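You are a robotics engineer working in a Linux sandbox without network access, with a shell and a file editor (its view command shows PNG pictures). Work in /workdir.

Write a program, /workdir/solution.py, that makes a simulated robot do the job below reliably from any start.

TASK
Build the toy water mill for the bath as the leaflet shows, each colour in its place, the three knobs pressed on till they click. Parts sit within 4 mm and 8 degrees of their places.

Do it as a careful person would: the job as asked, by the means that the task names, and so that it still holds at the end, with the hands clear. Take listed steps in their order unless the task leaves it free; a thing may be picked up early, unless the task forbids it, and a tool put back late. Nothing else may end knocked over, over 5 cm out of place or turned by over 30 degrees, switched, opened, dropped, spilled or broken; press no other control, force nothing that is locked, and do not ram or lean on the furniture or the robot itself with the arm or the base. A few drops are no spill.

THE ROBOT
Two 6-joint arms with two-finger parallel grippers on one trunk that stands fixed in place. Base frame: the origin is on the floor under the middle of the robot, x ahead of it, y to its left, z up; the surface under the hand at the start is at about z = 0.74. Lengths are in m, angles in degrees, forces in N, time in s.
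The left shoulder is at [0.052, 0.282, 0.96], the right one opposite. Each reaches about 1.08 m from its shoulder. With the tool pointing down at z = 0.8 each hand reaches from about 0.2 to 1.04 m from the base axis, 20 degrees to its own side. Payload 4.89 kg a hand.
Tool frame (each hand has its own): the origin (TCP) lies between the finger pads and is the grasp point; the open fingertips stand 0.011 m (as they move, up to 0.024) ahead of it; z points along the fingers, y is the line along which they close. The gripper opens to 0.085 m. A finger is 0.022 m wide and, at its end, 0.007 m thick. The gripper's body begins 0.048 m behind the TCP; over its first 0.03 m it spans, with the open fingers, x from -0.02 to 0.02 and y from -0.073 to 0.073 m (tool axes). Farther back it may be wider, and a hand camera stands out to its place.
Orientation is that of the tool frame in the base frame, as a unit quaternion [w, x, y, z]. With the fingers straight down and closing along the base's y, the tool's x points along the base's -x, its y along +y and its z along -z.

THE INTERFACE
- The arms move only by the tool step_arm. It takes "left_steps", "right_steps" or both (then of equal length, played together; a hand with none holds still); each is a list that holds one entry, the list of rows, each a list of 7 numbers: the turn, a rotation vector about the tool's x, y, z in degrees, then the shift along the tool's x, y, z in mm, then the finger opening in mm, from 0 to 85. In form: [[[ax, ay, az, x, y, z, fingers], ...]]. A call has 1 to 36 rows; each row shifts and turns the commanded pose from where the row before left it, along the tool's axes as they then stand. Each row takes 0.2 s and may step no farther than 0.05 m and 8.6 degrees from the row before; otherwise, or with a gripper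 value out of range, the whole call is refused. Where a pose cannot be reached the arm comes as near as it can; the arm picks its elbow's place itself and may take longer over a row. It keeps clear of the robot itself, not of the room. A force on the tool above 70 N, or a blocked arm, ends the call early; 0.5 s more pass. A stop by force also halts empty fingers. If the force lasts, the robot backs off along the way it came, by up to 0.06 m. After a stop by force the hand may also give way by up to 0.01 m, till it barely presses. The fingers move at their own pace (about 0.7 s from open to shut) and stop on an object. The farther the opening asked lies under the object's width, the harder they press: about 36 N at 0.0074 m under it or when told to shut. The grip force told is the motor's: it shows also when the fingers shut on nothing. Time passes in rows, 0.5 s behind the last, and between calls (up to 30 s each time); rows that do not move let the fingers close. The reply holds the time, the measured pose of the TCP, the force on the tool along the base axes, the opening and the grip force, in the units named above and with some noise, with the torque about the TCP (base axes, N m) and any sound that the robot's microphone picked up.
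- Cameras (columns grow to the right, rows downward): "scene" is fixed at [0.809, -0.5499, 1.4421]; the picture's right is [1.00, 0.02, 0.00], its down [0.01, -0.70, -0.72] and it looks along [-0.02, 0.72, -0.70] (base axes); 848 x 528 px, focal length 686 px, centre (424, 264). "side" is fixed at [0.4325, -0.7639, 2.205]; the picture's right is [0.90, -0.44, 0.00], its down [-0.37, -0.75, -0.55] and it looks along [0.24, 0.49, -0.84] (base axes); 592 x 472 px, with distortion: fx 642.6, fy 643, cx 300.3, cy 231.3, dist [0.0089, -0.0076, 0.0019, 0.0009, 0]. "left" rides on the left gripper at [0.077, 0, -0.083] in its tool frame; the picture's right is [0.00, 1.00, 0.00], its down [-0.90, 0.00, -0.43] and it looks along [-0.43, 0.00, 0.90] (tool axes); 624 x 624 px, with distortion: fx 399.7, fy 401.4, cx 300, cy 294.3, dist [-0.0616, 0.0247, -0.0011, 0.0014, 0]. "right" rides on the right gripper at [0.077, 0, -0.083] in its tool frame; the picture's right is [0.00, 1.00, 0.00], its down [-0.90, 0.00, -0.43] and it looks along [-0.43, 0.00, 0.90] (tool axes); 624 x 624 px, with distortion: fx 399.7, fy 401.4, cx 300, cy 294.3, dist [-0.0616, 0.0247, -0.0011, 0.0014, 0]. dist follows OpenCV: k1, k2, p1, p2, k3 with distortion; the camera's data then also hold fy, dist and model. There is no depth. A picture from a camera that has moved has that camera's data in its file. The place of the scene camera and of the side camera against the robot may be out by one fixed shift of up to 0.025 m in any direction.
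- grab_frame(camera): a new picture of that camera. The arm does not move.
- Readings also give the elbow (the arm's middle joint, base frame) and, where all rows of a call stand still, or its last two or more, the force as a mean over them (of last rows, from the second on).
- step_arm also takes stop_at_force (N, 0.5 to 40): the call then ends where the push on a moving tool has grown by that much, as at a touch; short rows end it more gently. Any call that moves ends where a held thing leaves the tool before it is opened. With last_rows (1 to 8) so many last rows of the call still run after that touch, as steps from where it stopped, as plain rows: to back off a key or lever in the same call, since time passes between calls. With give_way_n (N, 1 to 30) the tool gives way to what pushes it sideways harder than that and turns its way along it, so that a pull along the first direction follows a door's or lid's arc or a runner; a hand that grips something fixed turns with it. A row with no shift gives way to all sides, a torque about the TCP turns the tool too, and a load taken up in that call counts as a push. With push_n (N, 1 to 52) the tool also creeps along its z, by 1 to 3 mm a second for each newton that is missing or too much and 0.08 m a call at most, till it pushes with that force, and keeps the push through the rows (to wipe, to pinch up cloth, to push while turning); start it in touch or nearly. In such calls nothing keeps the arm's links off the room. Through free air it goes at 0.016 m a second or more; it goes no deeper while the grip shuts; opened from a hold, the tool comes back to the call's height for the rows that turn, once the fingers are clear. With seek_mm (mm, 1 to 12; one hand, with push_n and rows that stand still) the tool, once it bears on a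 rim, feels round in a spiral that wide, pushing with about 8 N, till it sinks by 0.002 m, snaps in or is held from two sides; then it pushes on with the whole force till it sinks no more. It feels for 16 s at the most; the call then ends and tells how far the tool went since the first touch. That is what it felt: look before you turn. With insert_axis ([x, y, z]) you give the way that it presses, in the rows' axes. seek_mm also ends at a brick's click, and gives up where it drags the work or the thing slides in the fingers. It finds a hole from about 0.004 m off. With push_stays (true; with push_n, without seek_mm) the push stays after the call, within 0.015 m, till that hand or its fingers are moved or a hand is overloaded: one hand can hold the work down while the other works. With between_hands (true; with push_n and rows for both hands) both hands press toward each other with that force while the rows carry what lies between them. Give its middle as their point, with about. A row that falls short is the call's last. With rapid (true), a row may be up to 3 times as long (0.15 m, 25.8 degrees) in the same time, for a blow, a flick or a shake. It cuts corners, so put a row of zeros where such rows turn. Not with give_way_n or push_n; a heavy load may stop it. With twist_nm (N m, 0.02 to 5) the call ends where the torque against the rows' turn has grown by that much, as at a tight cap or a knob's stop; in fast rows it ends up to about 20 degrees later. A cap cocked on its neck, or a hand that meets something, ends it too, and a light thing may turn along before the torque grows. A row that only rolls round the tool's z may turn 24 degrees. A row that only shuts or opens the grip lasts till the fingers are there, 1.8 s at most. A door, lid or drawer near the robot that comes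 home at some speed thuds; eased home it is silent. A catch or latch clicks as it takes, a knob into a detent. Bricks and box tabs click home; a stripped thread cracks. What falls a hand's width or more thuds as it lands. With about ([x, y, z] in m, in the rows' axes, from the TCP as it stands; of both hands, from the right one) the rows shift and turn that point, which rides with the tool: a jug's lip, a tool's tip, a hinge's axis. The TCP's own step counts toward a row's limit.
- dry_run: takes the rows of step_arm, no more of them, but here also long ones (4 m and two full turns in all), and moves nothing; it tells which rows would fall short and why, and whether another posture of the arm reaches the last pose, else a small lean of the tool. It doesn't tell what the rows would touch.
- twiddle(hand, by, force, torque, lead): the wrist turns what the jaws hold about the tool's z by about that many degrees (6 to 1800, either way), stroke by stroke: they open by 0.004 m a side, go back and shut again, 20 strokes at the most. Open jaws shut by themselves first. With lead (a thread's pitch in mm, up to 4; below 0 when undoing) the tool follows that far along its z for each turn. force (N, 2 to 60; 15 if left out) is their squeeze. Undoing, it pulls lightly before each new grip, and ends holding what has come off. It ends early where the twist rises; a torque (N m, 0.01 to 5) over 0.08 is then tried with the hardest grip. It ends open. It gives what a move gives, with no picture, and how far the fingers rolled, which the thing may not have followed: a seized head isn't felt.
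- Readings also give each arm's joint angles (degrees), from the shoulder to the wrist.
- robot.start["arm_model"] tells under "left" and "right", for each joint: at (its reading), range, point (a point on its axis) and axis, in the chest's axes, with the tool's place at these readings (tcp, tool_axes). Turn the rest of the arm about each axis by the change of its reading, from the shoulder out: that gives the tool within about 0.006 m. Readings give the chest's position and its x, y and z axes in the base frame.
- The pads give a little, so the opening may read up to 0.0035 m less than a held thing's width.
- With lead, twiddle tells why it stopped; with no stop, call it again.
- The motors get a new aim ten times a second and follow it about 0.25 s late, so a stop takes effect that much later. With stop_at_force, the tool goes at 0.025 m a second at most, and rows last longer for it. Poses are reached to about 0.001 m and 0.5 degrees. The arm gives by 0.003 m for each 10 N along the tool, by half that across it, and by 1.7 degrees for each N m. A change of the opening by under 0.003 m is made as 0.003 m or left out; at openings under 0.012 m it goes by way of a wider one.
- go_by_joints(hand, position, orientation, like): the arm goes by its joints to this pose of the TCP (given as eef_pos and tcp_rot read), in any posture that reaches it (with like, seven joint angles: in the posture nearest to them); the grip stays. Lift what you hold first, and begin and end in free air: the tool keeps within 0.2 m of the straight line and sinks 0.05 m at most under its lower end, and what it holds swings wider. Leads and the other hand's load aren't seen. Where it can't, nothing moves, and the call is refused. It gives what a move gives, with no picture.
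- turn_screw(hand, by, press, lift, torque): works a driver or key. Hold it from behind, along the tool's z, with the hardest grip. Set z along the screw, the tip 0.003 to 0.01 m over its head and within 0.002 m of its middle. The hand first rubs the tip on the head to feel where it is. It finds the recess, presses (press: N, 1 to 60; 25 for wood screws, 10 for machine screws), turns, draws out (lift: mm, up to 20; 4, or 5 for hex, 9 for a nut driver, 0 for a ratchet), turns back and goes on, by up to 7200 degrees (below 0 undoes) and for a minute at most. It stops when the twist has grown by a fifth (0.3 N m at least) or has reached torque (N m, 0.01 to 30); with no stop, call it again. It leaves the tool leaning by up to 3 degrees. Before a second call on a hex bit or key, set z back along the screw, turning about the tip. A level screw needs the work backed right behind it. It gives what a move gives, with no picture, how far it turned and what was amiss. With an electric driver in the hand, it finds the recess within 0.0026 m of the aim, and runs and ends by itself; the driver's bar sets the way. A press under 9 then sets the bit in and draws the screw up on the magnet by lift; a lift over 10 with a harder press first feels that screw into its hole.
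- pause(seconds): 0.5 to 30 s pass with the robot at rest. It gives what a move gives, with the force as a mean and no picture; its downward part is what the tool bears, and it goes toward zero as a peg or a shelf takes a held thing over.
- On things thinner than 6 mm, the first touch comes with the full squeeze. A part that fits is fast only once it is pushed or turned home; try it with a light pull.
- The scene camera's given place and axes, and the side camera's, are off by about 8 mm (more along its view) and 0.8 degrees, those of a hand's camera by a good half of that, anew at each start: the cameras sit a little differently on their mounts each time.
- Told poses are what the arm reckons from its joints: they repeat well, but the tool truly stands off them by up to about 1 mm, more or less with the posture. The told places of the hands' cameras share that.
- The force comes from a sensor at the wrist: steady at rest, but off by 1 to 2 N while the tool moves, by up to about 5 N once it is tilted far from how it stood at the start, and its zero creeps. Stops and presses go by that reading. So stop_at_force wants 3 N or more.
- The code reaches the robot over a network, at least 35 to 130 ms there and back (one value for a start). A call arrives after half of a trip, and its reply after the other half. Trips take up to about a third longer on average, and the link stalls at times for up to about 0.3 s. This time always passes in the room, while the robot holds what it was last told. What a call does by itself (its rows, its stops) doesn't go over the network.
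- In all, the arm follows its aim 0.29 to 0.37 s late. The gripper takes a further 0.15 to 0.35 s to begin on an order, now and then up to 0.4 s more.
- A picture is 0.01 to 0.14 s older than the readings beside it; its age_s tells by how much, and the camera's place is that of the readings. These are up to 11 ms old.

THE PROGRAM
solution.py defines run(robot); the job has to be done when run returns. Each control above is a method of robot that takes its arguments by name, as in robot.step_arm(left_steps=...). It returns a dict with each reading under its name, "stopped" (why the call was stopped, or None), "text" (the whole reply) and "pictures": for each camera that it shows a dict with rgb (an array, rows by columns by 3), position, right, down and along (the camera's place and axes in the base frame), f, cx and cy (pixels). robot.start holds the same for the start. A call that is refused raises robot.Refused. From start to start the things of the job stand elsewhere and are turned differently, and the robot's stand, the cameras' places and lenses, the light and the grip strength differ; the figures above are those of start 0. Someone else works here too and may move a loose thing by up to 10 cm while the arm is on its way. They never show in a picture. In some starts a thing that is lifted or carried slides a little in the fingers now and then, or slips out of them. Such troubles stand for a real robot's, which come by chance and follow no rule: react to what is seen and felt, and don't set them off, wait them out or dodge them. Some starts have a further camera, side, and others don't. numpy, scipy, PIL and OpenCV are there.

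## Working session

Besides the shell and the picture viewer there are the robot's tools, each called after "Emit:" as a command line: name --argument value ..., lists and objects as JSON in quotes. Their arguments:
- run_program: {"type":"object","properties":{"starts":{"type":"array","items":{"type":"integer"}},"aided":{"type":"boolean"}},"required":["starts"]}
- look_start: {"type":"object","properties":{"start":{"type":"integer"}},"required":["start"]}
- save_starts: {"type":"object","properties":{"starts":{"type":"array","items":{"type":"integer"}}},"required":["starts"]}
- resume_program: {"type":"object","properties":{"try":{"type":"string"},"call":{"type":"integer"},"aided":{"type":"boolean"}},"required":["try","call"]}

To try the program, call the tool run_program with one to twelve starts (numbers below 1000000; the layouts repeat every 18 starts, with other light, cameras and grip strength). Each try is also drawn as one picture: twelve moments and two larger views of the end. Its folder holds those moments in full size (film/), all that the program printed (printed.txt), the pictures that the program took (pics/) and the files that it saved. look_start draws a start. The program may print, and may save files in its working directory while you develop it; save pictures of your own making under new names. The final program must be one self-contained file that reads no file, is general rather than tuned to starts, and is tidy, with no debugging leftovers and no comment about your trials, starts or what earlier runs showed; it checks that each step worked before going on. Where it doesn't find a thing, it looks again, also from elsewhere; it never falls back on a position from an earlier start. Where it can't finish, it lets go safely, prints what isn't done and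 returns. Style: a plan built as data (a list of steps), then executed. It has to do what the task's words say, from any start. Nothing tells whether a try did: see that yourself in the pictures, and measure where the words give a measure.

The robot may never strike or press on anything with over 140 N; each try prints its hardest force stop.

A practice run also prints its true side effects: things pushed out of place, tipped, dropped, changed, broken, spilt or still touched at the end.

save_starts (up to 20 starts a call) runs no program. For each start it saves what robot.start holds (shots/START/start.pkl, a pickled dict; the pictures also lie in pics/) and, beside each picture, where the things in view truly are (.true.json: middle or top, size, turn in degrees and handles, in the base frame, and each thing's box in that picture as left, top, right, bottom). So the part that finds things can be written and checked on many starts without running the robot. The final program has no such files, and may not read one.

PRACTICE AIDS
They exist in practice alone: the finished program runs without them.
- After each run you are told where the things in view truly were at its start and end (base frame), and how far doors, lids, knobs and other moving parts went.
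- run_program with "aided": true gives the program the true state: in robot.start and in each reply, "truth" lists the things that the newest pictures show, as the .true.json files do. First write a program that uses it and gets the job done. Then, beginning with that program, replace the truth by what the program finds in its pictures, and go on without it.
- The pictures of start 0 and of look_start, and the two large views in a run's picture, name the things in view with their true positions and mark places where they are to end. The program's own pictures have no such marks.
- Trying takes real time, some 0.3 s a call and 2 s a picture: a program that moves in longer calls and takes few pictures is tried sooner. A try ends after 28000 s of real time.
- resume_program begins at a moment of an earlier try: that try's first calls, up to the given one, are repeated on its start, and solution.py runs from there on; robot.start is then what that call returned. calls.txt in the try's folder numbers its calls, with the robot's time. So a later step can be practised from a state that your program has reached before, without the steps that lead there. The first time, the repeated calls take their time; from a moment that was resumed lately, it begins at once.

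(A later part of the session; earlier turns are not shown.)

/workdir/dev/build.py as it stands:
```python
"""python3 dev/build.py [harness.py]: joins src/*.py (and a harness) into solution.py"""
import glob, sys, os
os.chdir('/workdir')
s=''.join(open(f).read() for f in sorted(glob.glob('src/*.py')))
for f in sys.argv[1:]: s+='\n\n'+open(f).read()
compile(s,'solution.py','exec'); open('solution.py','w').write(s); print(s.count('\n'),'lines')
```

Emit:
run_program --starts '[74,75,76,77,78,79]'

```text
start 74: the program ran to its end; ended at 753 s after 333 calls; force stops 0; side effects: none; picture: runs/023_start74/film.png
truly, at the start (base frame, m): water mill base middle [0.87, 0.15, 0.768], turned -90.0 degrees; orange mill pillar middle [0.84, 0.347, 0.789], turned -82.0 degrees; green mill pillar middle [0.921, -0.025, 0.786], turned -100.0 degrees; orange mill pillar middle [0.896, 0.36, 0.789], turned -98.0 degrees; green mill pillar middle [0.873, -0.052, 0.786], turned -108.0 degrees; purple mill pillar middle [0.906, 0.418, 0.794], turned -102.0 degrees; red paddle wheel middle [0.922, 0.489, 0.766], turned -116.0 degrees; yellow paddle wheel middle [0.667, 0.323, 0.766], turned -102.0 degrees; pink paddle wheel middle [0.906, -0.16, 0.766], turned -90.0 degrees; long mill bridge middle [0.66, 0.133, 0.765], turned -100.0 degrees; short mill bridge middle [0.744, -0.162, 0.744], turned -83.0 degrees; mill spinner middle [0.773, -0.029, 0.747], turned -97.0 degrees; small mill funnel middle [0.824, -0.12, 0.758], turned -107.0 degrees; large mill funnel middle [0.771, 0.342, 0.762], turned -72.0 degrees; mill sieve middle [0.711, 0.473, 0.753], turned -52.0 degrees; toy buoy middle [0.761, 0.044, 0.763], turned -122.0 degrees
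truly, at the end (base frame, m): water mill base middle [0.869, 0.149, 0.768], turned -90.0 degrees; orange mill pillar middle [0.869, 0.249, 0.803], turned -160.0 degrees; green mill pillar middle [0.869, 0.249, 0.882], turned -94.0 degrees; orange mill pillar middle [0.869, 0.149, 0.803], turned 159.0 degrees; green mill pillar middle [0.869, 0.149, 0.882], turned -133.0 degrees; purple mill pillar middle [0.87, 0.049, 0.808], turned -178.0 degrees; red paddle wheel middle [0.869, 0.199, 0.788], turned -90.0 degrees; yellow paddle wheel middle [0.869, 0.099, 0.788], turned -90.0 degrees; pink paddle wheel middle [0.869, 0.199, 0.87], turned -90.0 degrees; long mill bridge middle [0.87, 0.149, 0.853], turned -90.0 degrees; short mill bridge middle [0.87, 0.199, 0.914], turned -90.0 degrees; mill spinner middle [0.87, 0.049, 0.843], turned -90.0 degrees; small mill funnel middle [0.869, 0.099, 0.846], turned -160.0 degrees; large mill funnel middle [0.869, 0.199, 0.932], turned -132.0 degrees; mill sieve middle [0.869, 0.199, 0.957], turned -69.0 degrees; toy buoy middle [0.826, 0.06, 0.778], turned -45.0 degrees
The water mill is built.

start 75: the program ran to its end; ended at 708 s after 333 calls; force stops 0; side effects: none; picture: runs/023_start75/film.png
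truly, at the start (base frame, m): water mill base middle [0.894, 0.134, 0.768], turned -91.0 degrees; orange mill pillar middle [0.837, 0.352, 0.789], turned -87.0 degrees; green mill pillar middle [0.928, -0.047, 0.786], turned -98.0 degrees; orange mill pillar middle [0.901, 0.303, 0.789], turned -92.0 degrees; green mill pillar middle [0.875, -0.054, 0.786], turned -88.0 degrees; purple mill pillar middle [0.965, 0.375, 0.794], turned -89.0 degrees; red paddle wheel middle [0.873, 0.455, 0.766], turned -110.0 degrees; yellow paddle wheel middle [0.657, 0.324, 0.766], turned -76.0 degrees; pink paddle wheel middle [0.985, -0.144, 0.766], turned -90.0 degrees; long mill bridge middle [0.669, 0.141, 0.765], turned -76.0 degrees; short mill bridge middle [0.677, -0.127, 0.744], turned -102.0 degrees; mill spinner middle [0.815, -0.052, 0.747], turned -90.0 degrees; small mill funnel middle [0.785, -0.131, 0.758], turned -113.0 degrees; large mill funnel middle [0.776, 0.305, 0.762], turned -76.0 degrees; mill sieve middle [0.788, 0.456, 0.753], turned -111.0 degrees; toy buoy middle [0.766, 0.023, 0.763], turned -84.0 degrees
truly, at the end (base frame, m): water mill base middle [0.893, 0.134, 0.768], turned -91.0 degrees; orange mill pillar middle [0.893, 0.134, 0.803], turned -145.0 degrees; green mill pillar middle [0.896, 0.235, 0.882], turned -100.0 degrees; orange mill pillar middle [0.895, 0.235, 0.803], turned -148.0 degrees; green mill pillar middle [0.893, 0.135, 0.882], turned -151.0 degrees; purple mill pillar middle [0.891, 0.035, 0.808], turned -154.0 degrees; red paddle wheel middle [0.894, 0.185, 0.788], turned -91.0 degrees; yellow paddle wheel middle [0.892, 0.085, 0.788], turned -91.0 degrees; pink paddle wheel middle [0.895, 0.184, 0.87], turned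 -91.0 degrees; long mill bridge middle [0.894, 0.134, 0.853], turned -91.0 degrees; short mill bridge middle [0.894, 0.185, 0.914], turned -91.0 degrees; mill spinner middle [0.891, 0.034, 0.843], turned -92.0 degrees; small mill funnel middle [0.892, 0.083, 0.846], turned -144.0 degrees; large mill funnel middle [0.894, 0.185, 0.932], turned -136.0 degrees; mill sieve middle [0.894, 0.185, 0.957], turned -130.0 degrees; toy buoy middle [0.847, 0.047, 0.778], turned -55.0 degrees
The water mill is built.

start 76: the program ran to its end; ended at 809 s after 370 calls; force stops 0; side effects: none; picture: runs/023_start76/film.png
truly, at the start (base frame, m): water mill base middle [0.874, 0.141, 0.768], turned -90.0 degrees; orange mill pillar middle [0.871, 0.336, 0.789], turned -73.0 degrees; green mill pillar middle [0.988, -0.043, 0.786], turned -68.0 degrees; orange mill pillar middle [0.926, 0.331, 0.789], turned -75.0 degrees; green mill pillar middle [0.864, -0.051, 0.786], turned -128.0 degrees; purple mill pillar middle [0.912, 0.386, 0.794], turned -105.0 degrees; red paddle wheel middle [0.81, 0.471, 0.766], turned -114.0 degrees; yellow paddle wheel middle [0.685, 0.321, 0.766], turned -87.0 degrees; pink paddle wheel middle [0.967, -0.16, 0.766], turned -98.0 degrees; long mill bridge middle [0.665, 0.13, 0.765], turned -96.0 degrees; short mill bridge middle [0.672, -0.125, 0.744], turned -97.0 degrees; mill spinner middle [0.779, -0.045, 0.747], turned -74.0 degrees; small mill funnel middle [0.796, -0.143, 0.758], turned -102.0 degrees; large mill funnel middle [0.786, 0.332, 0.762], turned -91.0 degrees; mill sieve middle [0.667, 0.46, 0.753], turned -76.0 degrees; toy buoy middle [0.767, 0.032, 0.763], turned -109.0 degrees
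truly, at the end (base frame, m): water mill base middle [0.874, 0.141, 0.768], turned -90.0 degrees; orange mill pillar middle [0.873, 0.241, 0.803], turned -146.0 degrees; green mill pillar middle [0.873, 0.141, 0.882], turned -41.0 degrees; orange mill pillar middle [0.873, 0.141, 0.803], turned -77.0 degrees; green mill pillar middle [0.873, 0.241, 0.882], turned -17.0 degrees; purple mill pillar middle [0.874, 0.041, 0.808], turned -170.0 degrees; red paddle wheel middle [0.873, 0.191, 0.788], turned -89.0 degrees; yellow paddle wheel middle [0.874, 0.091, 0.788], turned -90.0 degrees; pink paddle wheel middle [0.873, 0.192, 0.87], turned -90.0 degrees; long mill bridge middle [0.874, 0.142, 0.853], turned -90.0 degrees; short mill bridge middle [0.873, 0.191, 0.914], turned -90.0 degrees; mill spinner middle [0.874, 0.041, 0.843], turned -90.0 degrees; small mill funnel middle [0.874, 0.091, 0.846], turned -138.0 degrees; large mill funnel middle [0.872, 0.192, 0.932], turned -161.0 degrees; mill sieve middle [0.872, 0.192, 0.957], turned -100.0 degrees; toy buoy middle [0.83, 0.052, 0.778], turned -105.0 degrees
The water mill is built.

start 77: the program ran to its end; ended at 911 s after 413 calls; force stops 0; side effects: none; picture: runs/023_start77/film.png
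truly, at the start (base frame, m): water mill base middle [0.908, 0.146, 0.768], turned -81.0 degrees; orange mill pillar middle [0.855, 0.343, 0.789], turned -129.0 degrees; green mill pillar middle [0.941, -0.062, 0.786], turned -78.0 degrees; orange mill pillar middle [0.988, 0.33, 0.789], turned -123.0 degrees; green mill pillar middle [0.831, -0.054, 0.786], turned -95.0 degrees; purple mill pillar middle [0.985, 0.418, 0.794], turned -122.0 degrees; red paddle wheel middle [0.893, 0.479, 0.766], turned -89.0 degrees; yellow paddle wheel middle [0.694, 0.32, 0.766], turned -76.0 degrees; pink paddle wheel middle [0.928, -0.168, 0.766], turned -95.0 degrees; long mill bridge middle [0.685, 0.146, 0.765], turned -91.0 degrees; short mill bridge middle [0.694, -0.105, 0.744], turned -102.0 degrees; mill spinner middle [0.775, -0.035, 0.747], turned -90.0 degrees; small mill funnel middle [0.842, -0.136, 0.758], turned -91.0 degrees; large mill funnel middle [0.779, 0.361, 0.762], turned -79.0 degrees; mill sieve middle [0.641, 0.434, 0.753], turned -97.0 degrees; toy buoy middle [0.744, 0.037, 0.763], turned -91.0 degrees
truly, at the end (base frame, m): water mill base middle [0.908, 0.147, 0.768], turned -81.0 degrees; orange mill pillar middle [0.892, 0.246, 0.803], turned 166.0 degrees; green mill pillar middle [0.908, 0.148, 0.882], turned -113.0 degrees; orange mill pillar middle [0.908, 0.147, 0.803], turned 171.0 degrees; green mill pillar middle [0.893, 0.246, 0.882], turned -117.0 degrees; purple mill pillar middle [0.924, 0.048, 0.808], turned -160.0 degrees; red paddle wheel middle [0.899, 0.197, 0.788], turned -81.0 degrees; yellow paddle wheel middle [0.916, 0.098, 0.788], turned -81.0 degrees; pink paddle wheel middle [0.9, 0.196, 0.87], turned -81.0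 degrees; long mill bridge middle [0.909, 0.147, 0.853], turned -81.0 degrees; short mill bridge middle [0.9, 0.197, 0.914], turned -81.0 degrees; mill spinner middle [0.924, 0.048, 0.843], turned -82.0 degrees; small mill funnel middle [0.917, 0.098, 0.846], turned -36.0 degrees; large mill funnel middle [0.9, 0.197, 0.932], turned -134.0 degrees; mill sieve middle [0.9, 0.198, 0.957], turned -117.0 degrees; toy buoy middle [0.878, 0.053, 0.778], turned -68.0 degrees
Trouble: the small funnel doesn't go into its place
The water mill is built.

start 78: the program ran to its end; ended at 745 s after 326 calls; force stops 0; side effects: none; picture: runs/023_start78/film.png
truly, at the start (base frame, m): water mill base middle [0.86, 0.144, 0.768], turned -89.0 degrees; orange mill pillar middle [0.881, 0.341, 0.789], turned -93.0 degrees; green mill pillar middle [0.996, -0.042, 0.786], turned -112.0 degrees; orange mill pillar middle [1.016, 0.32, 0.789], turned -107.0 degrees; green mill pillar middle [0.908, -0.066, 0.786], turned -63.0 degrees; purple mill pillar middle [0.903, 0.405, 0.794], turned -95.0 degrees; red paddle wheel middle [0.924, 0.477, 0.766], turned -106.0 degrees; yellow paddle wheel middle [0.695, 0.345, 0.766], turned -88.0 degrees; pink paddle wheel middle [0.937, -0.136, 0.766], turned -66.0 degrees; long mill bridge middle [0.691, 0.165, 0.765], turned -95.0 degrees; short mill bridge middle [0.663, -0.051, 0.744], turned -101.0 degrees; mill spinner middle [0.758, -0.051, 0.747], turned -82.0 degrees; small mill funnel middle [0.799, -0.142, 0.758], turned -121.0 degrees; large mill funnel middle [0.79, 0.377, 0.762], turned -91.0 degrees; mill sieve middle [0.698, 0.45, 0.753], turned -68.0 degrees; toy buoy middle [0.858, -0.039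, 0.763], turned -88.0 degrees
truly, at the end (base frame, m): water mill base middle [0.86, 0.143, 0.768], turned -89.0 degrees; orange mill pillar middle [0.858, 0.243, 0.803], turned -165.0 degrees; green mill pillar middle [0.859, 0.142, 0.882], turned -69.0 degrees; orange mill pillar middle [0.859, 0.143, 0.803], turned -168.0 degrees; green mill pillar middle [0.858, 0.243, 0.882], turned 30.0 degrees; purple mill pillar middle [0.861, 0.043, 0.808], turned -173.0 degrees; red paddle wheel middle [0.86, 0.193, 0.788], turned -89.0 degrees; yellow paddle wheel middle [0.861, 0.093, 0.788], turned -89.0 degrees; pink paddle wheel middle [0.859, 0.194, 0.87], turned -89.0 degrees; long mill bridge middle [0.86, 0.144, 0.853], turned -89.0 degrees; short mill bridge middle [0.859, 0.192, 0.914], turned -89.0 degrees; mill spinner middle [0.861, 0.043, 0.843], turned -89.0 degrees; small mill funnel middle [0.86, 0.093, 0.846], turned -142.0 degrees; large mill funnel middle [0.859, 0.192, 0.932], turned -160.0 degrees; mill sieve middle [0.859, 0.192, 0.957], turned -103.0 degrees; toy buoy middle [0.817, 0.054, 0.778], turned -57.0 degrees
The water mill is built.

start 79: the program ran to its end; ended at 757 s after 338 calls; force stops 0; side effects: none; picture: runs/023_start79/film.png
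truly, at the start (base frame, m): water mill base middle [0.919, 0.154, 0.768], turned -87.0 degrees; orange mill pillar middle [0.849, 0.338, 0.789], turned -60.0 degrees; green mill pillar middle [0.923, -0.052, 0.786], turned -107.0 degrees; orange mill pillar middle [0.874, 0.383, 0.789], turned -81.0 degrees; green mill pillar middle [0.873, -0.048, 0.786], turned -81.0 degrees; purple mill pillar middle [1.014, 0.325, 0.794], turned -126.0 degrees; red paddle wheel middle [0.876, 0.454, 0.766], turned -96.0 degrees; yellow paddle wheel middle [0.66, 0.339, 0.766], turned -109.0 degrees; pink paddle wheel middle [0.912, -0.132, 0.766], turned -64.0 degrees; long mill bridge middle [0.662, 0.166, 0.765], turned -93.0 degrees; short mill bridge middle [0.706, -0.051, 0.744], turned -91.0 degrees; mill spinner middle [0.808, -0.045, 0.747], turned -81.0 degrees; small mill funnel middle [0.828, -0.122, 0.758], turned -108.0 degrees; large mill funnel middle [0.76, 0.302, 0.762], turned -109.0 degrees; mill sieve middle [0.758, 0.421, 0.753], turned -57.0 degrees; toy buoy middle [0.741, 0.056, 0.763], turned -55.0 degrees
truly, at the end (base frame, m): water mill base middle [0.918, 0.154, 0.768], turned -87.0 degrees; orange mill pillar middle [0.912, 0.255, 0.803], turned -140.0 degrees; green mill pillar middle [0.918, 0.155, 0.882], turned -151.0 degrees; orange mill pillar middle [0.918, 0.155, 0.803], turned -142.0 degrees; green mill pillar middle [0.913, 0.255, 0.882], turned -108.0 degrees; purple mill pillar middle [0.924, 0.055, 0.808], turned 178.0 degrees; red paddle wheel middle [0.915, 0.204, 0.788], turned -87.0 degrees; yellow paddle wheel middle [0.92, 0.105, 0.788], turned -87.0 degrees; pink paddle wheel middle [0.915, 0.204, 0.87], turned -87.0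 degrees; long mill bridge middle [0.918, 0.154, 0.853], turned -87.0 degrees; short mill bridge middle [0.915, 0.205, 0.914], turned -87.0 degrees; mill spinner middle [0.924, 0.054, 0.843], turned -87.0 degrees; small mill funnel middle [0.921, 0.104, 0.846], turned -147.0 degrees; large mill funnel middle [0.916, 0.205, 0.932], turned -146.0 degrees; mill sieve middle [0.916, 0.206, 0.957], turned -84.0 degrees; toy buoy middle [0.879, 0.064, 0.778], turned 22.0 degrees
The water mill is built.
```

```bash
cd /workdir; cmp solution.py dev/final_candidate.py && echo same; sed -n '165,225p' runs/023_start77/calls.txt | cut -c1-170; ls runs/023_start77/pics | sed -n '1,6p'; ls runs/023_start77/pics | wc -l
```

```text
same
165 394.4 s step_arm
166 394.6 s grab_frame
167 400.0 s step_arm
168 400.1 s grab_frame
169 405.3 s step_arm
170 405.4 s grab_frame
171 407.9 s step_arm
172 410.4 s step_arm
173 414.6 s step_arm
174 414.7 s grab_frame
175 416.9 s step_arm
176 417.1 s grab_frame
177 418.9 s step_arm
178 421.1 s step_arm
179 422.9 s step_arm
180 424.2 s step_arm
181 424.3 s grab_frame
182 426.1 s step_arm
183 428.6 s step_arm
184 430.3 s step_arm
185 431.6 s step_arm
186 431.8 s grab_frame
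187 433.6 s step_arm
188 435.9 s step_arm
189 437.6 s step_arm
190 438.9 s step_arm
191 439.1 s grab_frame
192 440.9 s step_arm
193 443.1 s step_arm
194 444.8 s step_arm
195 446.2 s step_arm
196 446.3 s grab_frame
197 448.1 s step_arm
198 450.5 s step_arm
199 452.2 s step_arm
200 453.5 s step_arm
201 453.6 s grab_frame
202 455.5 s step_arm
203 457.9 s step_arm
204 459.6 s step_arm
205 462.1 s step_arm
206 466.1 s step_arm
207 466.2 s grab_frame
208 467.9 s step_arm
209 470.7 s step_arm
210 472.0 s step_arm
211 474.5 s step_arm
212 478.8 s step_arm
213 478.9 s grab_frame
214 481.3 s step_arm
215 481.4 s grab_frame
216 484.4 s step_arm
217 484.4 s grab_frame
218 486.8 s step_arm
219 486.9 s grab_frame
220 489.9 s step_arm
221 494.6 s step_arm
222 494.7 s grab_frame
223 497.1 s step_arm
224 497.1 s grab_frame
225 499.9 s step_arm
000_left.json
000_left.png
000_right.json
000_right.png
000_scene.json
000_scene.png
260
```

```bash
cd /workdir; ls runs/023_start77/pics | grep png | tr '\n' ' ' | cut -c1-1700; echo; awk '$NF=="grab_frame"{n++; if($1>=160 && $1<=260) printf "%d:%d ",$1,n}' runs/023_start77/calls.txt
```

```text
000_left.png 000_right.png 000_scene.png 000_side.png 004_left.png 006_left.png 009_left.png 011_left.png 015_right.png 018_right.png 020_right.png 024_left.png 028_left.png 033_left.png 035_left.png 041_left.png 044_left.png 047_left.png 052_left.png 054_left.png 060_left.png 063_left.png 065_left.png 070_left.png 073_left.png 079_left.png 081_left.png 084_left.png 088_left.png 091_left.png 097_left.png 099_left.png 101_left.png 106_left.png 108_left.png 114_left.png 117_left.png 119_left.png 124_left.png 126_left.png 132_left.png 134_left.png 136_left.png 141_left.png 143_left.png 149_left.png 153_right.png 155_right.png 160_right.png 168_left.png 170_left.png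 175_left.png 177_left.png 182_left.png 185_left.png 187_left.png 191_left.png 193_left.png 199_left.png 201_left.png 203_left.png 208_left.png 210_left.png 215_left.png 220_left.png 226_left.png 231_left.png 236_left.png 243_left.png 249_left.png 251_left.png 253_left.png 256_left.png 259_right.png 261_right.png 263_right.png 265_right.png 268_right.png 271_right.png 275_left.png 277_left.png 281_left.png 283_left.png 288_left.png 291_left.png 293_left.png 297_left.png 299_left.png 304_left.png 306_left.png 326_left.png 329_left.png 333_left.png 335_left.png 340_left.png 342_left.png 345_left.png 349_left.png 351_left.png 356_left.png 358_left.png 360_left.png 365_left.png 367_left.png 372_left.png 374_left.png 376_left.png 381_left.png 383_left.png 388_left.png 390_left.png 398_left.png 400_left.png 405_left.png 407_left.png 412_left.png 414_left.png 424_left.png 427_left.png 431_left.png 433_left.png 438_left.png 440_left.png 442_left.png 446_left.png 449_left.png 454_left.png 456_left.png 458_left.png 460_left.

161:54 166:55 168:56 170:57 174:58 176:59 181:60 186:61 191:62 196:63 201:64 207:65 213:66 215:67 217:68 219:69 222:70 224:71 226:72 228:73 230:74 233:75 236:76 238:77 242:78 244:79 249:80 251:81 253:82 257:83 259:84 
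```

```bash
cd /workdir; python3 - <<'E'
import cv2,numpy as np
n=['201_left','203_left','208_left','210_left','215_left','231_left','236_left','243_left']
ims=[cv2.resize(cv2.imread('runs/023_start77/pics/%s.png'%k),(420,420),interpolation=cv2.INTER_AREA) for k in n]
for k,i in zip(n,ims): cv2.putText(i,k,(4,18),0,0.6,(255,0,255),2)
cv2.imwrite('view/a.png',np.vstack([np.hstack(ims[:4]),np.hstack(ims[4:])]))
E
cat runs/023_start77/pics/210_left.json | head -c 900
```

```text
{"position": [0.8489, 0.1812, 0.946], "right": [0.7773, 0.6292, -0.001], "down": [0.4525, -0.5578, 0.6958], "along": [0.4372, -0.5413, -0.7183], "f": 399.7, "cx": 300.0, "cy": 294.3, "fy": 401.4, "dist": [-0.0616, 0.0247, -0.0011, 0.0014, 0], "model": "radial", "age_s": 0.113}
```

View /workdir/view/a.png

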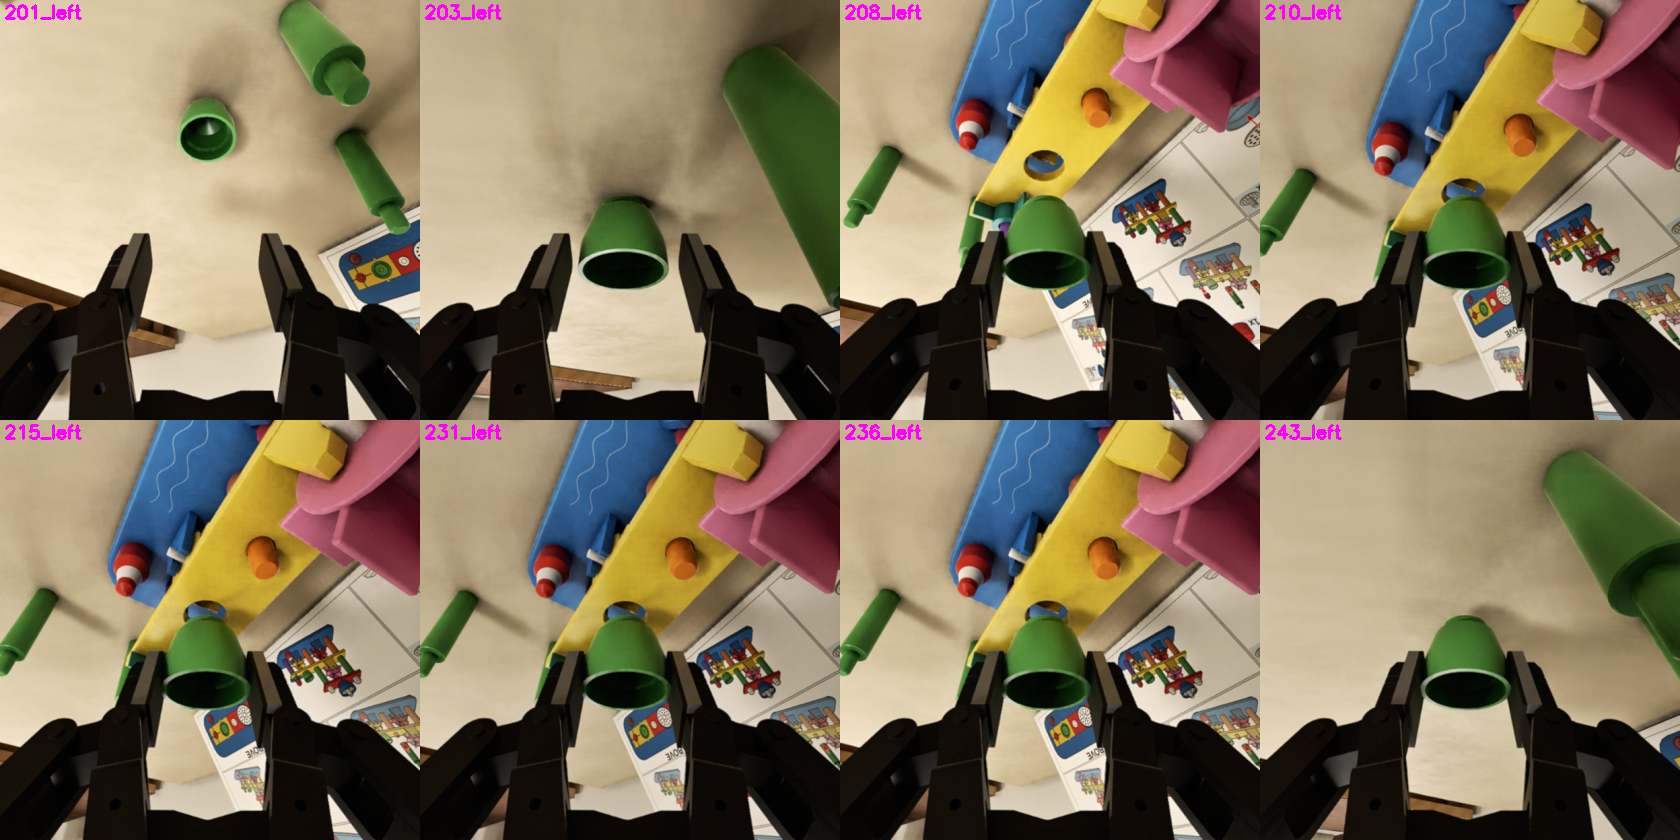

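```bash
cd /workdir; python3 dev/build.py dev/h_log.py
```

```text
2236 lines
```

Emit:
run_program --starts '[77,76]' --aided true

```text
start 77: the program ran to its end; ended at 749 s after 335 calls; force stops 0; side effects: none; picture: runs/024_start77/film.png
truly, at the start (base frame, m): water mill base middle [0.908, 0.146, 0.768], turned -81.0 degrees; orange mill pillar middle [0.855, 0.343, 0.789], turned -129.0 degrees; green mill pillar middle [0.941, -0.062, 0.786], turned -78.0 degrees; orange mill pillar middle [0.988, 0.33, 0.789], turned -123.0 degrees; green mill pillar middle [0.831, -0.054, 0.786], turned -95.0 degrees; purple mill pillar middle [0.985, 0.418, 0.794], turned -122.0 degrees; red paddle wheel middle [0.893, 0.479, 0.766], turned -89.0 degrees; yellow paddle wheel middle [0.694, 0.32, 0.766], turned -76.0 degrees; pink paddle wheel middle [0.928, -0.168, 0.766], turned -95.0 degrees; long mill bridge middle [0.685, 0.146, 0.765], turned -91.0 degrees; short mill bridge middle [0.694, -0.105, 0.744], turned -102.0 degrees; mill spinner middle [0.775, -0.035, 0.747], turned -90.0 degrees; small mill funnel middle [0.842, -0.136, 0.758], turned -91.0 degrees; large mill funnel middle [0.779, 0.361, 0.762], turned -79.0 degrees; mill sieve middle [0.641, 0.434, 0.753], turned -97.0 degrees; toy buoy middle [0.744, 0.037, 0.763], turned -91.0 degrees
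truly, at the end (base frame, m): water mill base middle [0.908, 0.148, 0.768], turned -81.0 degrees; orange mill pillar middle [0.892, 0.247, 0.803], turned -164.0 degrees; green mill pillar middle [0.908, 0.148, 0.882], turned -99.0 degrees; orange mill pillar middle [0.908, 0.148, 0.803], turned 168.0 degrees; green mill pillar middle [0.892, 0.247, 0.882], turned -120.0 degrees; purple mill pillar middle [0.924, 0.049, 0.808], turned -161.0 degrees; red paddle wheel middle [0.899, 0.197, 0.788], turned -81.0 degrees; yellow paddle wheel middle [0.915, 0.099, 0.788], turned -81.0 degrees; pink paddle wheel middle [0.9, 0.197, 0.87], turned -81.0 degrees; long mill bridge middle [0.908, 0.148, 0.853], turned -81.0 degrees; short mill bridge middle [0.9, 0.198, 0.914], turned -82.0 degrees; mill spinner middle [0.923, 0.049, 0.843], turned -81.0 degrees; small mill funnel middle [0.915, 0.099, 0.846], turned -86.0 degrees; large mill funnel middle [0.9, 0.198, 0.932], turned -134.0 degrees; mill sieve middle [0.899, 0.198, 0.957], turned -119.0 degrees; toy buoy middle [0.878, 0.054, 0.778], turned -64.0 degrees
The water mill is built.
real 927

start 76: the program ran to its end; ended at 835 s after 366 calls; force stops 0; side effects: none; picture: runs/024_start76/film.png
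truly, at the start (base frame, m): water mill base middle [0.874, 0.141, 0.768], turned -90.0 degrees; orange mill pillar middle [0.871, 0.336, 0.789], turned -73.0 degrees; green mill pillar middle [0.988, -0.043, 0.786], turned -68.0 degrees; orange mill pillar middle [0.926, 0.331, 0.789], turned -75.0 degrees; green mill pillar middle [0.864, -0.051, 0.786], turned -128.0 degrees; purple mill pillar middle [0.912, 0.386, 0.794], turned -105.0 degrees; red paddle wheel middle [0.81, 0.471, 0.766], turned -114.0 degrees; yellow paddle wheel middle [0.685, 0.321, 0.766], turned -87.0 degrees; pink paddle wheel middle [0.967, -0.16, 0.766], turned -98.0 degrees; long mill bridge middle [0.665, 0.13, 0.765], turned -96.0 degrees; short mill bridge middle [0.672, -0.125, 0.744], turned -97.0 degrees; mill spinner middle [0.779, -0.045, 0.747], turned -74.0 degrees; small mill funnel middle [0.796, -0.143, 0.758], turned -102.0 degrees; large mill funnel middle [0.786, 0.332, 0.762], turned -91.0 degrees; mill sieve middle [0.667, 0.46, 0.753], turned -76.0 degrees; toy buoy middle [0.767, 0.032, 0.763], turned -109.0 degrees
truly, at the end (base frame, m): water mill base middle [0.873, 0.141, 0.768], turned -90.0 degrees; orange mill pillar middle [0.872, 0.242, 0.803], turned -143.0 degrees; green mill pillar middle [0.873, 0.141, 0.882], turned -37.0 degrees; orange mill pillar middle [0.873, 0.141, 0.803], turned -92.0 degrees; green mill pillar middle [0.873, 0.242, 0.882], turned -78.0 degrees; purple mill pillar middle [0.874, 0.041, 0.808], turned -180.0 degrees; red paddle wheel middle [0.873, 0.191, 0.788], turned -90.0 degrees; yellow paddle wheel middle [0.873, 0.091, 0.788], turned -89.0 degrees; pink paddle wheel middle [0.873, 0.192, 0.87], turned -90.0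 degrees; long mill bridge middle [0.873, 0.142, 0.853], turned -90.0 degrees; short mill bridge middle [0.873, 0.191, 0.914], turned -89.0 degrees; mill spinner middle [0.874, 0.041, 0.843], turned -90.0 degrees; small mill funnel middle [0.873, 0.092, 0.846], turned -139.0 degrees; large mill funnel middle [0.873, 0.192, 0.932], turned -150.0 degrees; mill sieve middle [0.873, 0.191, 0.957], turned -101.0 degrees; toy buoy middle [0.829, 0.053, 0.778], turned -99.0 degrees
Trouble: the pink wheel isn't between the fingers
The water mill is built.
real 983
```

```bash
cd /workdir; python3 dev/build.py; cmp solution.py dev/final_candidate.py && echo restored; awk '/PERFORM small funnel/,/PERFORM red knob/' runs/024_start77/out.txt | grep -v "^    fit" | cut -c1-170; grep -h "TAKE small funnel" runs/0[12]*/out.txt | awk '{print $10,$11}' | sed 's/.*>//' | awk '{print $1}' | sort | uniq -c | sort -rn | head -12; grep -c "doesn't go into" runs/01[79]*/out.txt runs/02[014]*/out.txt | grep -v ":0"
```

```text
2145 lines
restored
PERFORM small funnel call 166 real 415
TAKE small funnel left cost 2.1 w 40 bite 12 22/-53>23/-51 real 417
  #167 t401 l n14  [ 838.3 -132.1  878.6] F [0.96, -0.12, 0.75] w 52.1  g-p [ 0.6 -0.1  1.3]
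  #168 LOOK left pic 55
  #169 t406 l n6 6 [ 838.6 -131.7  780.4] F [0.74, 0.28, 0.75] w 52.1  g-p [ 0.3  0.2 -0. ]
  #170 LOOK left pic 56
  #171 t409 l n1  [ 838.6 -131.7  780.6] F [0.62, 0.39, 0.79] w 39.7 
INSERT  real 429
  #172 t411 l n9  [ 838.4 -131.6  819.1] F [0.63, 0.44, 0.28] w 39.7  g-p [0.5 0.1 0. ]
  #173 t415 l n16  [912.3 102.2 909.9] F [0.72, -0.4, 0.61] w 39.7  g-p [-0.1  0.7  0.1]
  #174 LOOK left pic 57
    held small funnel 60/82 d [ 0.25 -0.27 -0.31  0.02 -0.11  0.  ] true-est [ 0.41 -0.15  0.19] tilt 0 yaw -86.0
  #175 t418 l n4 6 [912.4 102.3 887.6] F [1.06, 0.51, 0.65] w 39.7  g-p [-0.4  0.4 -0.1]
  #176 LOOK left pic 58
    held small funnel 71/85 d [ 0.25 -0.2  -0.17  0.17 -0.06 -0.01] true-est [ 0.07 -0.05  0.65] tilt 0 yaw -86.0
  #177 t420 l n4  [911.4 103.3 881.4] F [0.93, 0.6, 0.76] w 39.7  g-p [ 0.5 -0.3  0.3]
  #178 t423 l n12 5 [911.3 103.2 869. ] F [0.81, -0.06, 3.22] w 39.7  g-p [ 0.6 -0.2 -1.7]
RELEASE  real 449
  #179 t424 l n1  [911.4 103.2 867.1] F [0.62, 0.42, 1.68] w 48.7 
  #180 t426 l n9  [911.6 104.4 907.5] F [0.73, 0.74, 0.49] w 48.7  g-p [ 0.3 -1.4  0.4]
  #181 LOOK left pic 59
    check small funnel True v1 55/67 cov 0.74 off [-0.62  0.64  0.05] true-est [ 0.24 -0.5  -0.05] tilt 0 yaw -86.0
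PERFORM red knob call 181 real 453
      8 15/-60
      8 15/-59
      5 23/-51
      4 7/-62
      4 15/-57
      3 8/-61
      3 8/-60
      3 7/-61
      2 8/-62
      2 8/-59
      2 7/-60
      2 22/-58
runs/019_start49/out.txt:1
```

```bash
cd /workdir; n=$(grep -n "doesn't go into" runs/019_start49/out.txt | cut -d: -f1); head -$n runs/019_start49/out.txt | grep -v "^    fit" | tail -44 | cut -c1-150; cmp solution.py dev/final_candidate.py && echo final
```

```text
  #106 LOOK left pic 35
  #107 t246 l n1  [1003.7  364.7  808.2] F [0.08, 0.66, 0.31] w 21.5 
INSERT  real 365
  #108 t248 l n9  [1003.7  364.5  830.3] F [-0.23, 0.41, -0.93] w 21.5  g-p [ 0.4  0.1 -0.2]
  #109 t254 l n22  [886.8  32.3 897.7] F [0.5, 0.22, -0.26] w 21.5  g-p [ 0.2 -0.2 -0.1]
  #110 LOOK left pic 36
    held purple pillar 86/96 d [-0.3   0.44 -0.35  0.27  0.28 -0.01] 
  #111 t257 l n5 6 [886.8  32.5 849.2] F [1.08, 0.02, -0.08] w 21.5  g-p [ 0.6 -0.6  0. ]
  #112 LOOK left pic 37
    held purple pillar 81/95 d [ 0.04 -0.03  0.29  0.18  0.07  0.  ] 
  #113 t259 l n4  [887.5  32.4 844.1] F [0.94, -0.08, -0.4] w 21.5  g-p [-0.  -0.3 -1.3]
  #114 t261 l n18 5 [887.   33.  836.7] F [0.8, 0.5, -0.8] w 21.5 stopped in row 8 (left hand): TOUCH g-p [  0.5  -0.9 -16.9]
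  #115 t263 l n5  [887.4  31.9 849.2] F [0.33, 0.04, -1.12] w 21.5  g-p [ 0.1  0.2 -0.4]
  #116 t264 l n3 6 [887.4  31.9 849.2] F [0.34, 0.0, -1.21] w 21.5  g-p [ 0.1  0.2 -0.4]
  #117 LOOK left pic 38
    held purple pillar 79/95 d [-0.03  0.05  0.09  0.05  0.04 -0.  ] 
  #118 t266 l n4  [887.5  32.  843.6] F [0.74, 0.28, -0.08] w 21.5  g-p [ 0.2 -0.4 -0.8]
  #119 t268 l n18 5 [887.1  32.3 837.3] F [-0.2, 0.5, 0.0] w 21.5 stopped in row 8 (left hand): TOUCH g-p [  0.6  -0.7 -17.5]
  #120 t270 l n4  [887.8  31.7 848.7] F [1.0, 0.02, -1.04] w 21.5  g-p [-0.1 -0.1  0.1]
  #121 t271 l n3 6 [887.8  31.7 848.7] F [1.2, 0.06, -1.18] w 21.5  g-p [-0.1 -0.1  0.1]
  #122 LOOK left pic 39
    held purple pillar 79/94 d [-0.02  0.03  0.1   0.05  0.03 -0.01] 
  #123 t273 l n4  [889.5  31.3 842.8] F [0.54, -0.03, -0.4] w 21.5  g-p [-0.1  0.2 -0.2]
  #124 t275 l n18 5 [888.8  32.  838.2] F [-0.3, 0.4, 0.1] w 21.5 stopped in row 7 (left hand): TOUCH g-p [  0.6  -0.5 -18.6]
  #125 t277 l n4  [889.5  31.  848.2] F [0.72, -0.09, -0.87] w 21.5  g-p [-0.1  0.5  0.3]
  #126 t278 l n3 6 [888.2  31.4 848.6] F [0.98, -0.28, -1.0] w 21.5  g-p [-0.3  0.1  0. ]
  #127 LOOK left pic 40
    held purple pillar 79/93 d [-0.05  0.09  0.04  0.1   0.1  -0.01] 
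  #128 t280 l n4  [886.5  31.3 842.7] F [0.63, -0.2, -0.77] w 21.5  g-p [ 0.6 -0.  -0.1]
  #129 t284 l n18 5 [887.4  31.8 824.1] F [0.9, 0.0, 0.3] w 21.5 stopped in row 17 (left hand): TOUCH g-p [-0.3 -0.5 -4.5]
  #130 t286 l n7  [887.1  31.6 848.4] F [0.44, 0.13, -0.98] w 21.5  g-p [ 0.  -0.3  0.2]
  #131 t287 l n3 6 [888.8  31.5 848.7] F [0.52, 0.01, -0.92] w 21.5  g-p [-0.2 -0.2 -0.1]
  #132 LOOK left pic 41
    held purple pillar 80/93 d [-0.01  0.02  0.07  0.07  0.03 -0.01] 
  #133 t289 l n4  [888.1  31.8 842. ] F [0.79, 0.05, -0.52] w 21.5  g-p [-0.4 -0.1  0.6]
  #134 t293 l n18 5 [887.9  31.8 824.2] F [0.8, 0.0, 0.9] w 21.5 stopped in row 16 (left hand): TOUCH g-p [-0.2 -0.1 -4.6]
  #135 t295 l n7  [888.   31.7 848.3] F [0.7, 0.09, -0.88] w 21.5  g-p [-0.3 -0.   0.3]
  #136 t297 l n3 6 [887.8  30.8 848.3] F [0.57, 0.08, -1.09] w 21.5  g-p [-0.1 -0.6  0.3]
  #137 LOOK left pic 42
    held purple pillar 81/93 d [-0.01  0.02  0.07  0.07  0.04 -0.01] 
  #138 t299 l n4  [888.   28.8 842.8] F [0.58, 0.26, -0.18] w 21.5  g-p [-0.  -0.2 -0.3]
  #139 t300 l n18 5 [887.7  29.3 839.2] F [0.3, 1.2, 0.0] w 21.5 stopped in row 6 (left hand): TOUCH g-p [  0.3  -0.7 -19.7]
  #140 t302 l n4  [887.4  28.8 848.5] F [0.65, -0.08, -0.71] w 21.5  g-p [ 0.6 -0.2 -0.1]
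PRINT Trouble: the purple pillar doesn't go into its place
final
```

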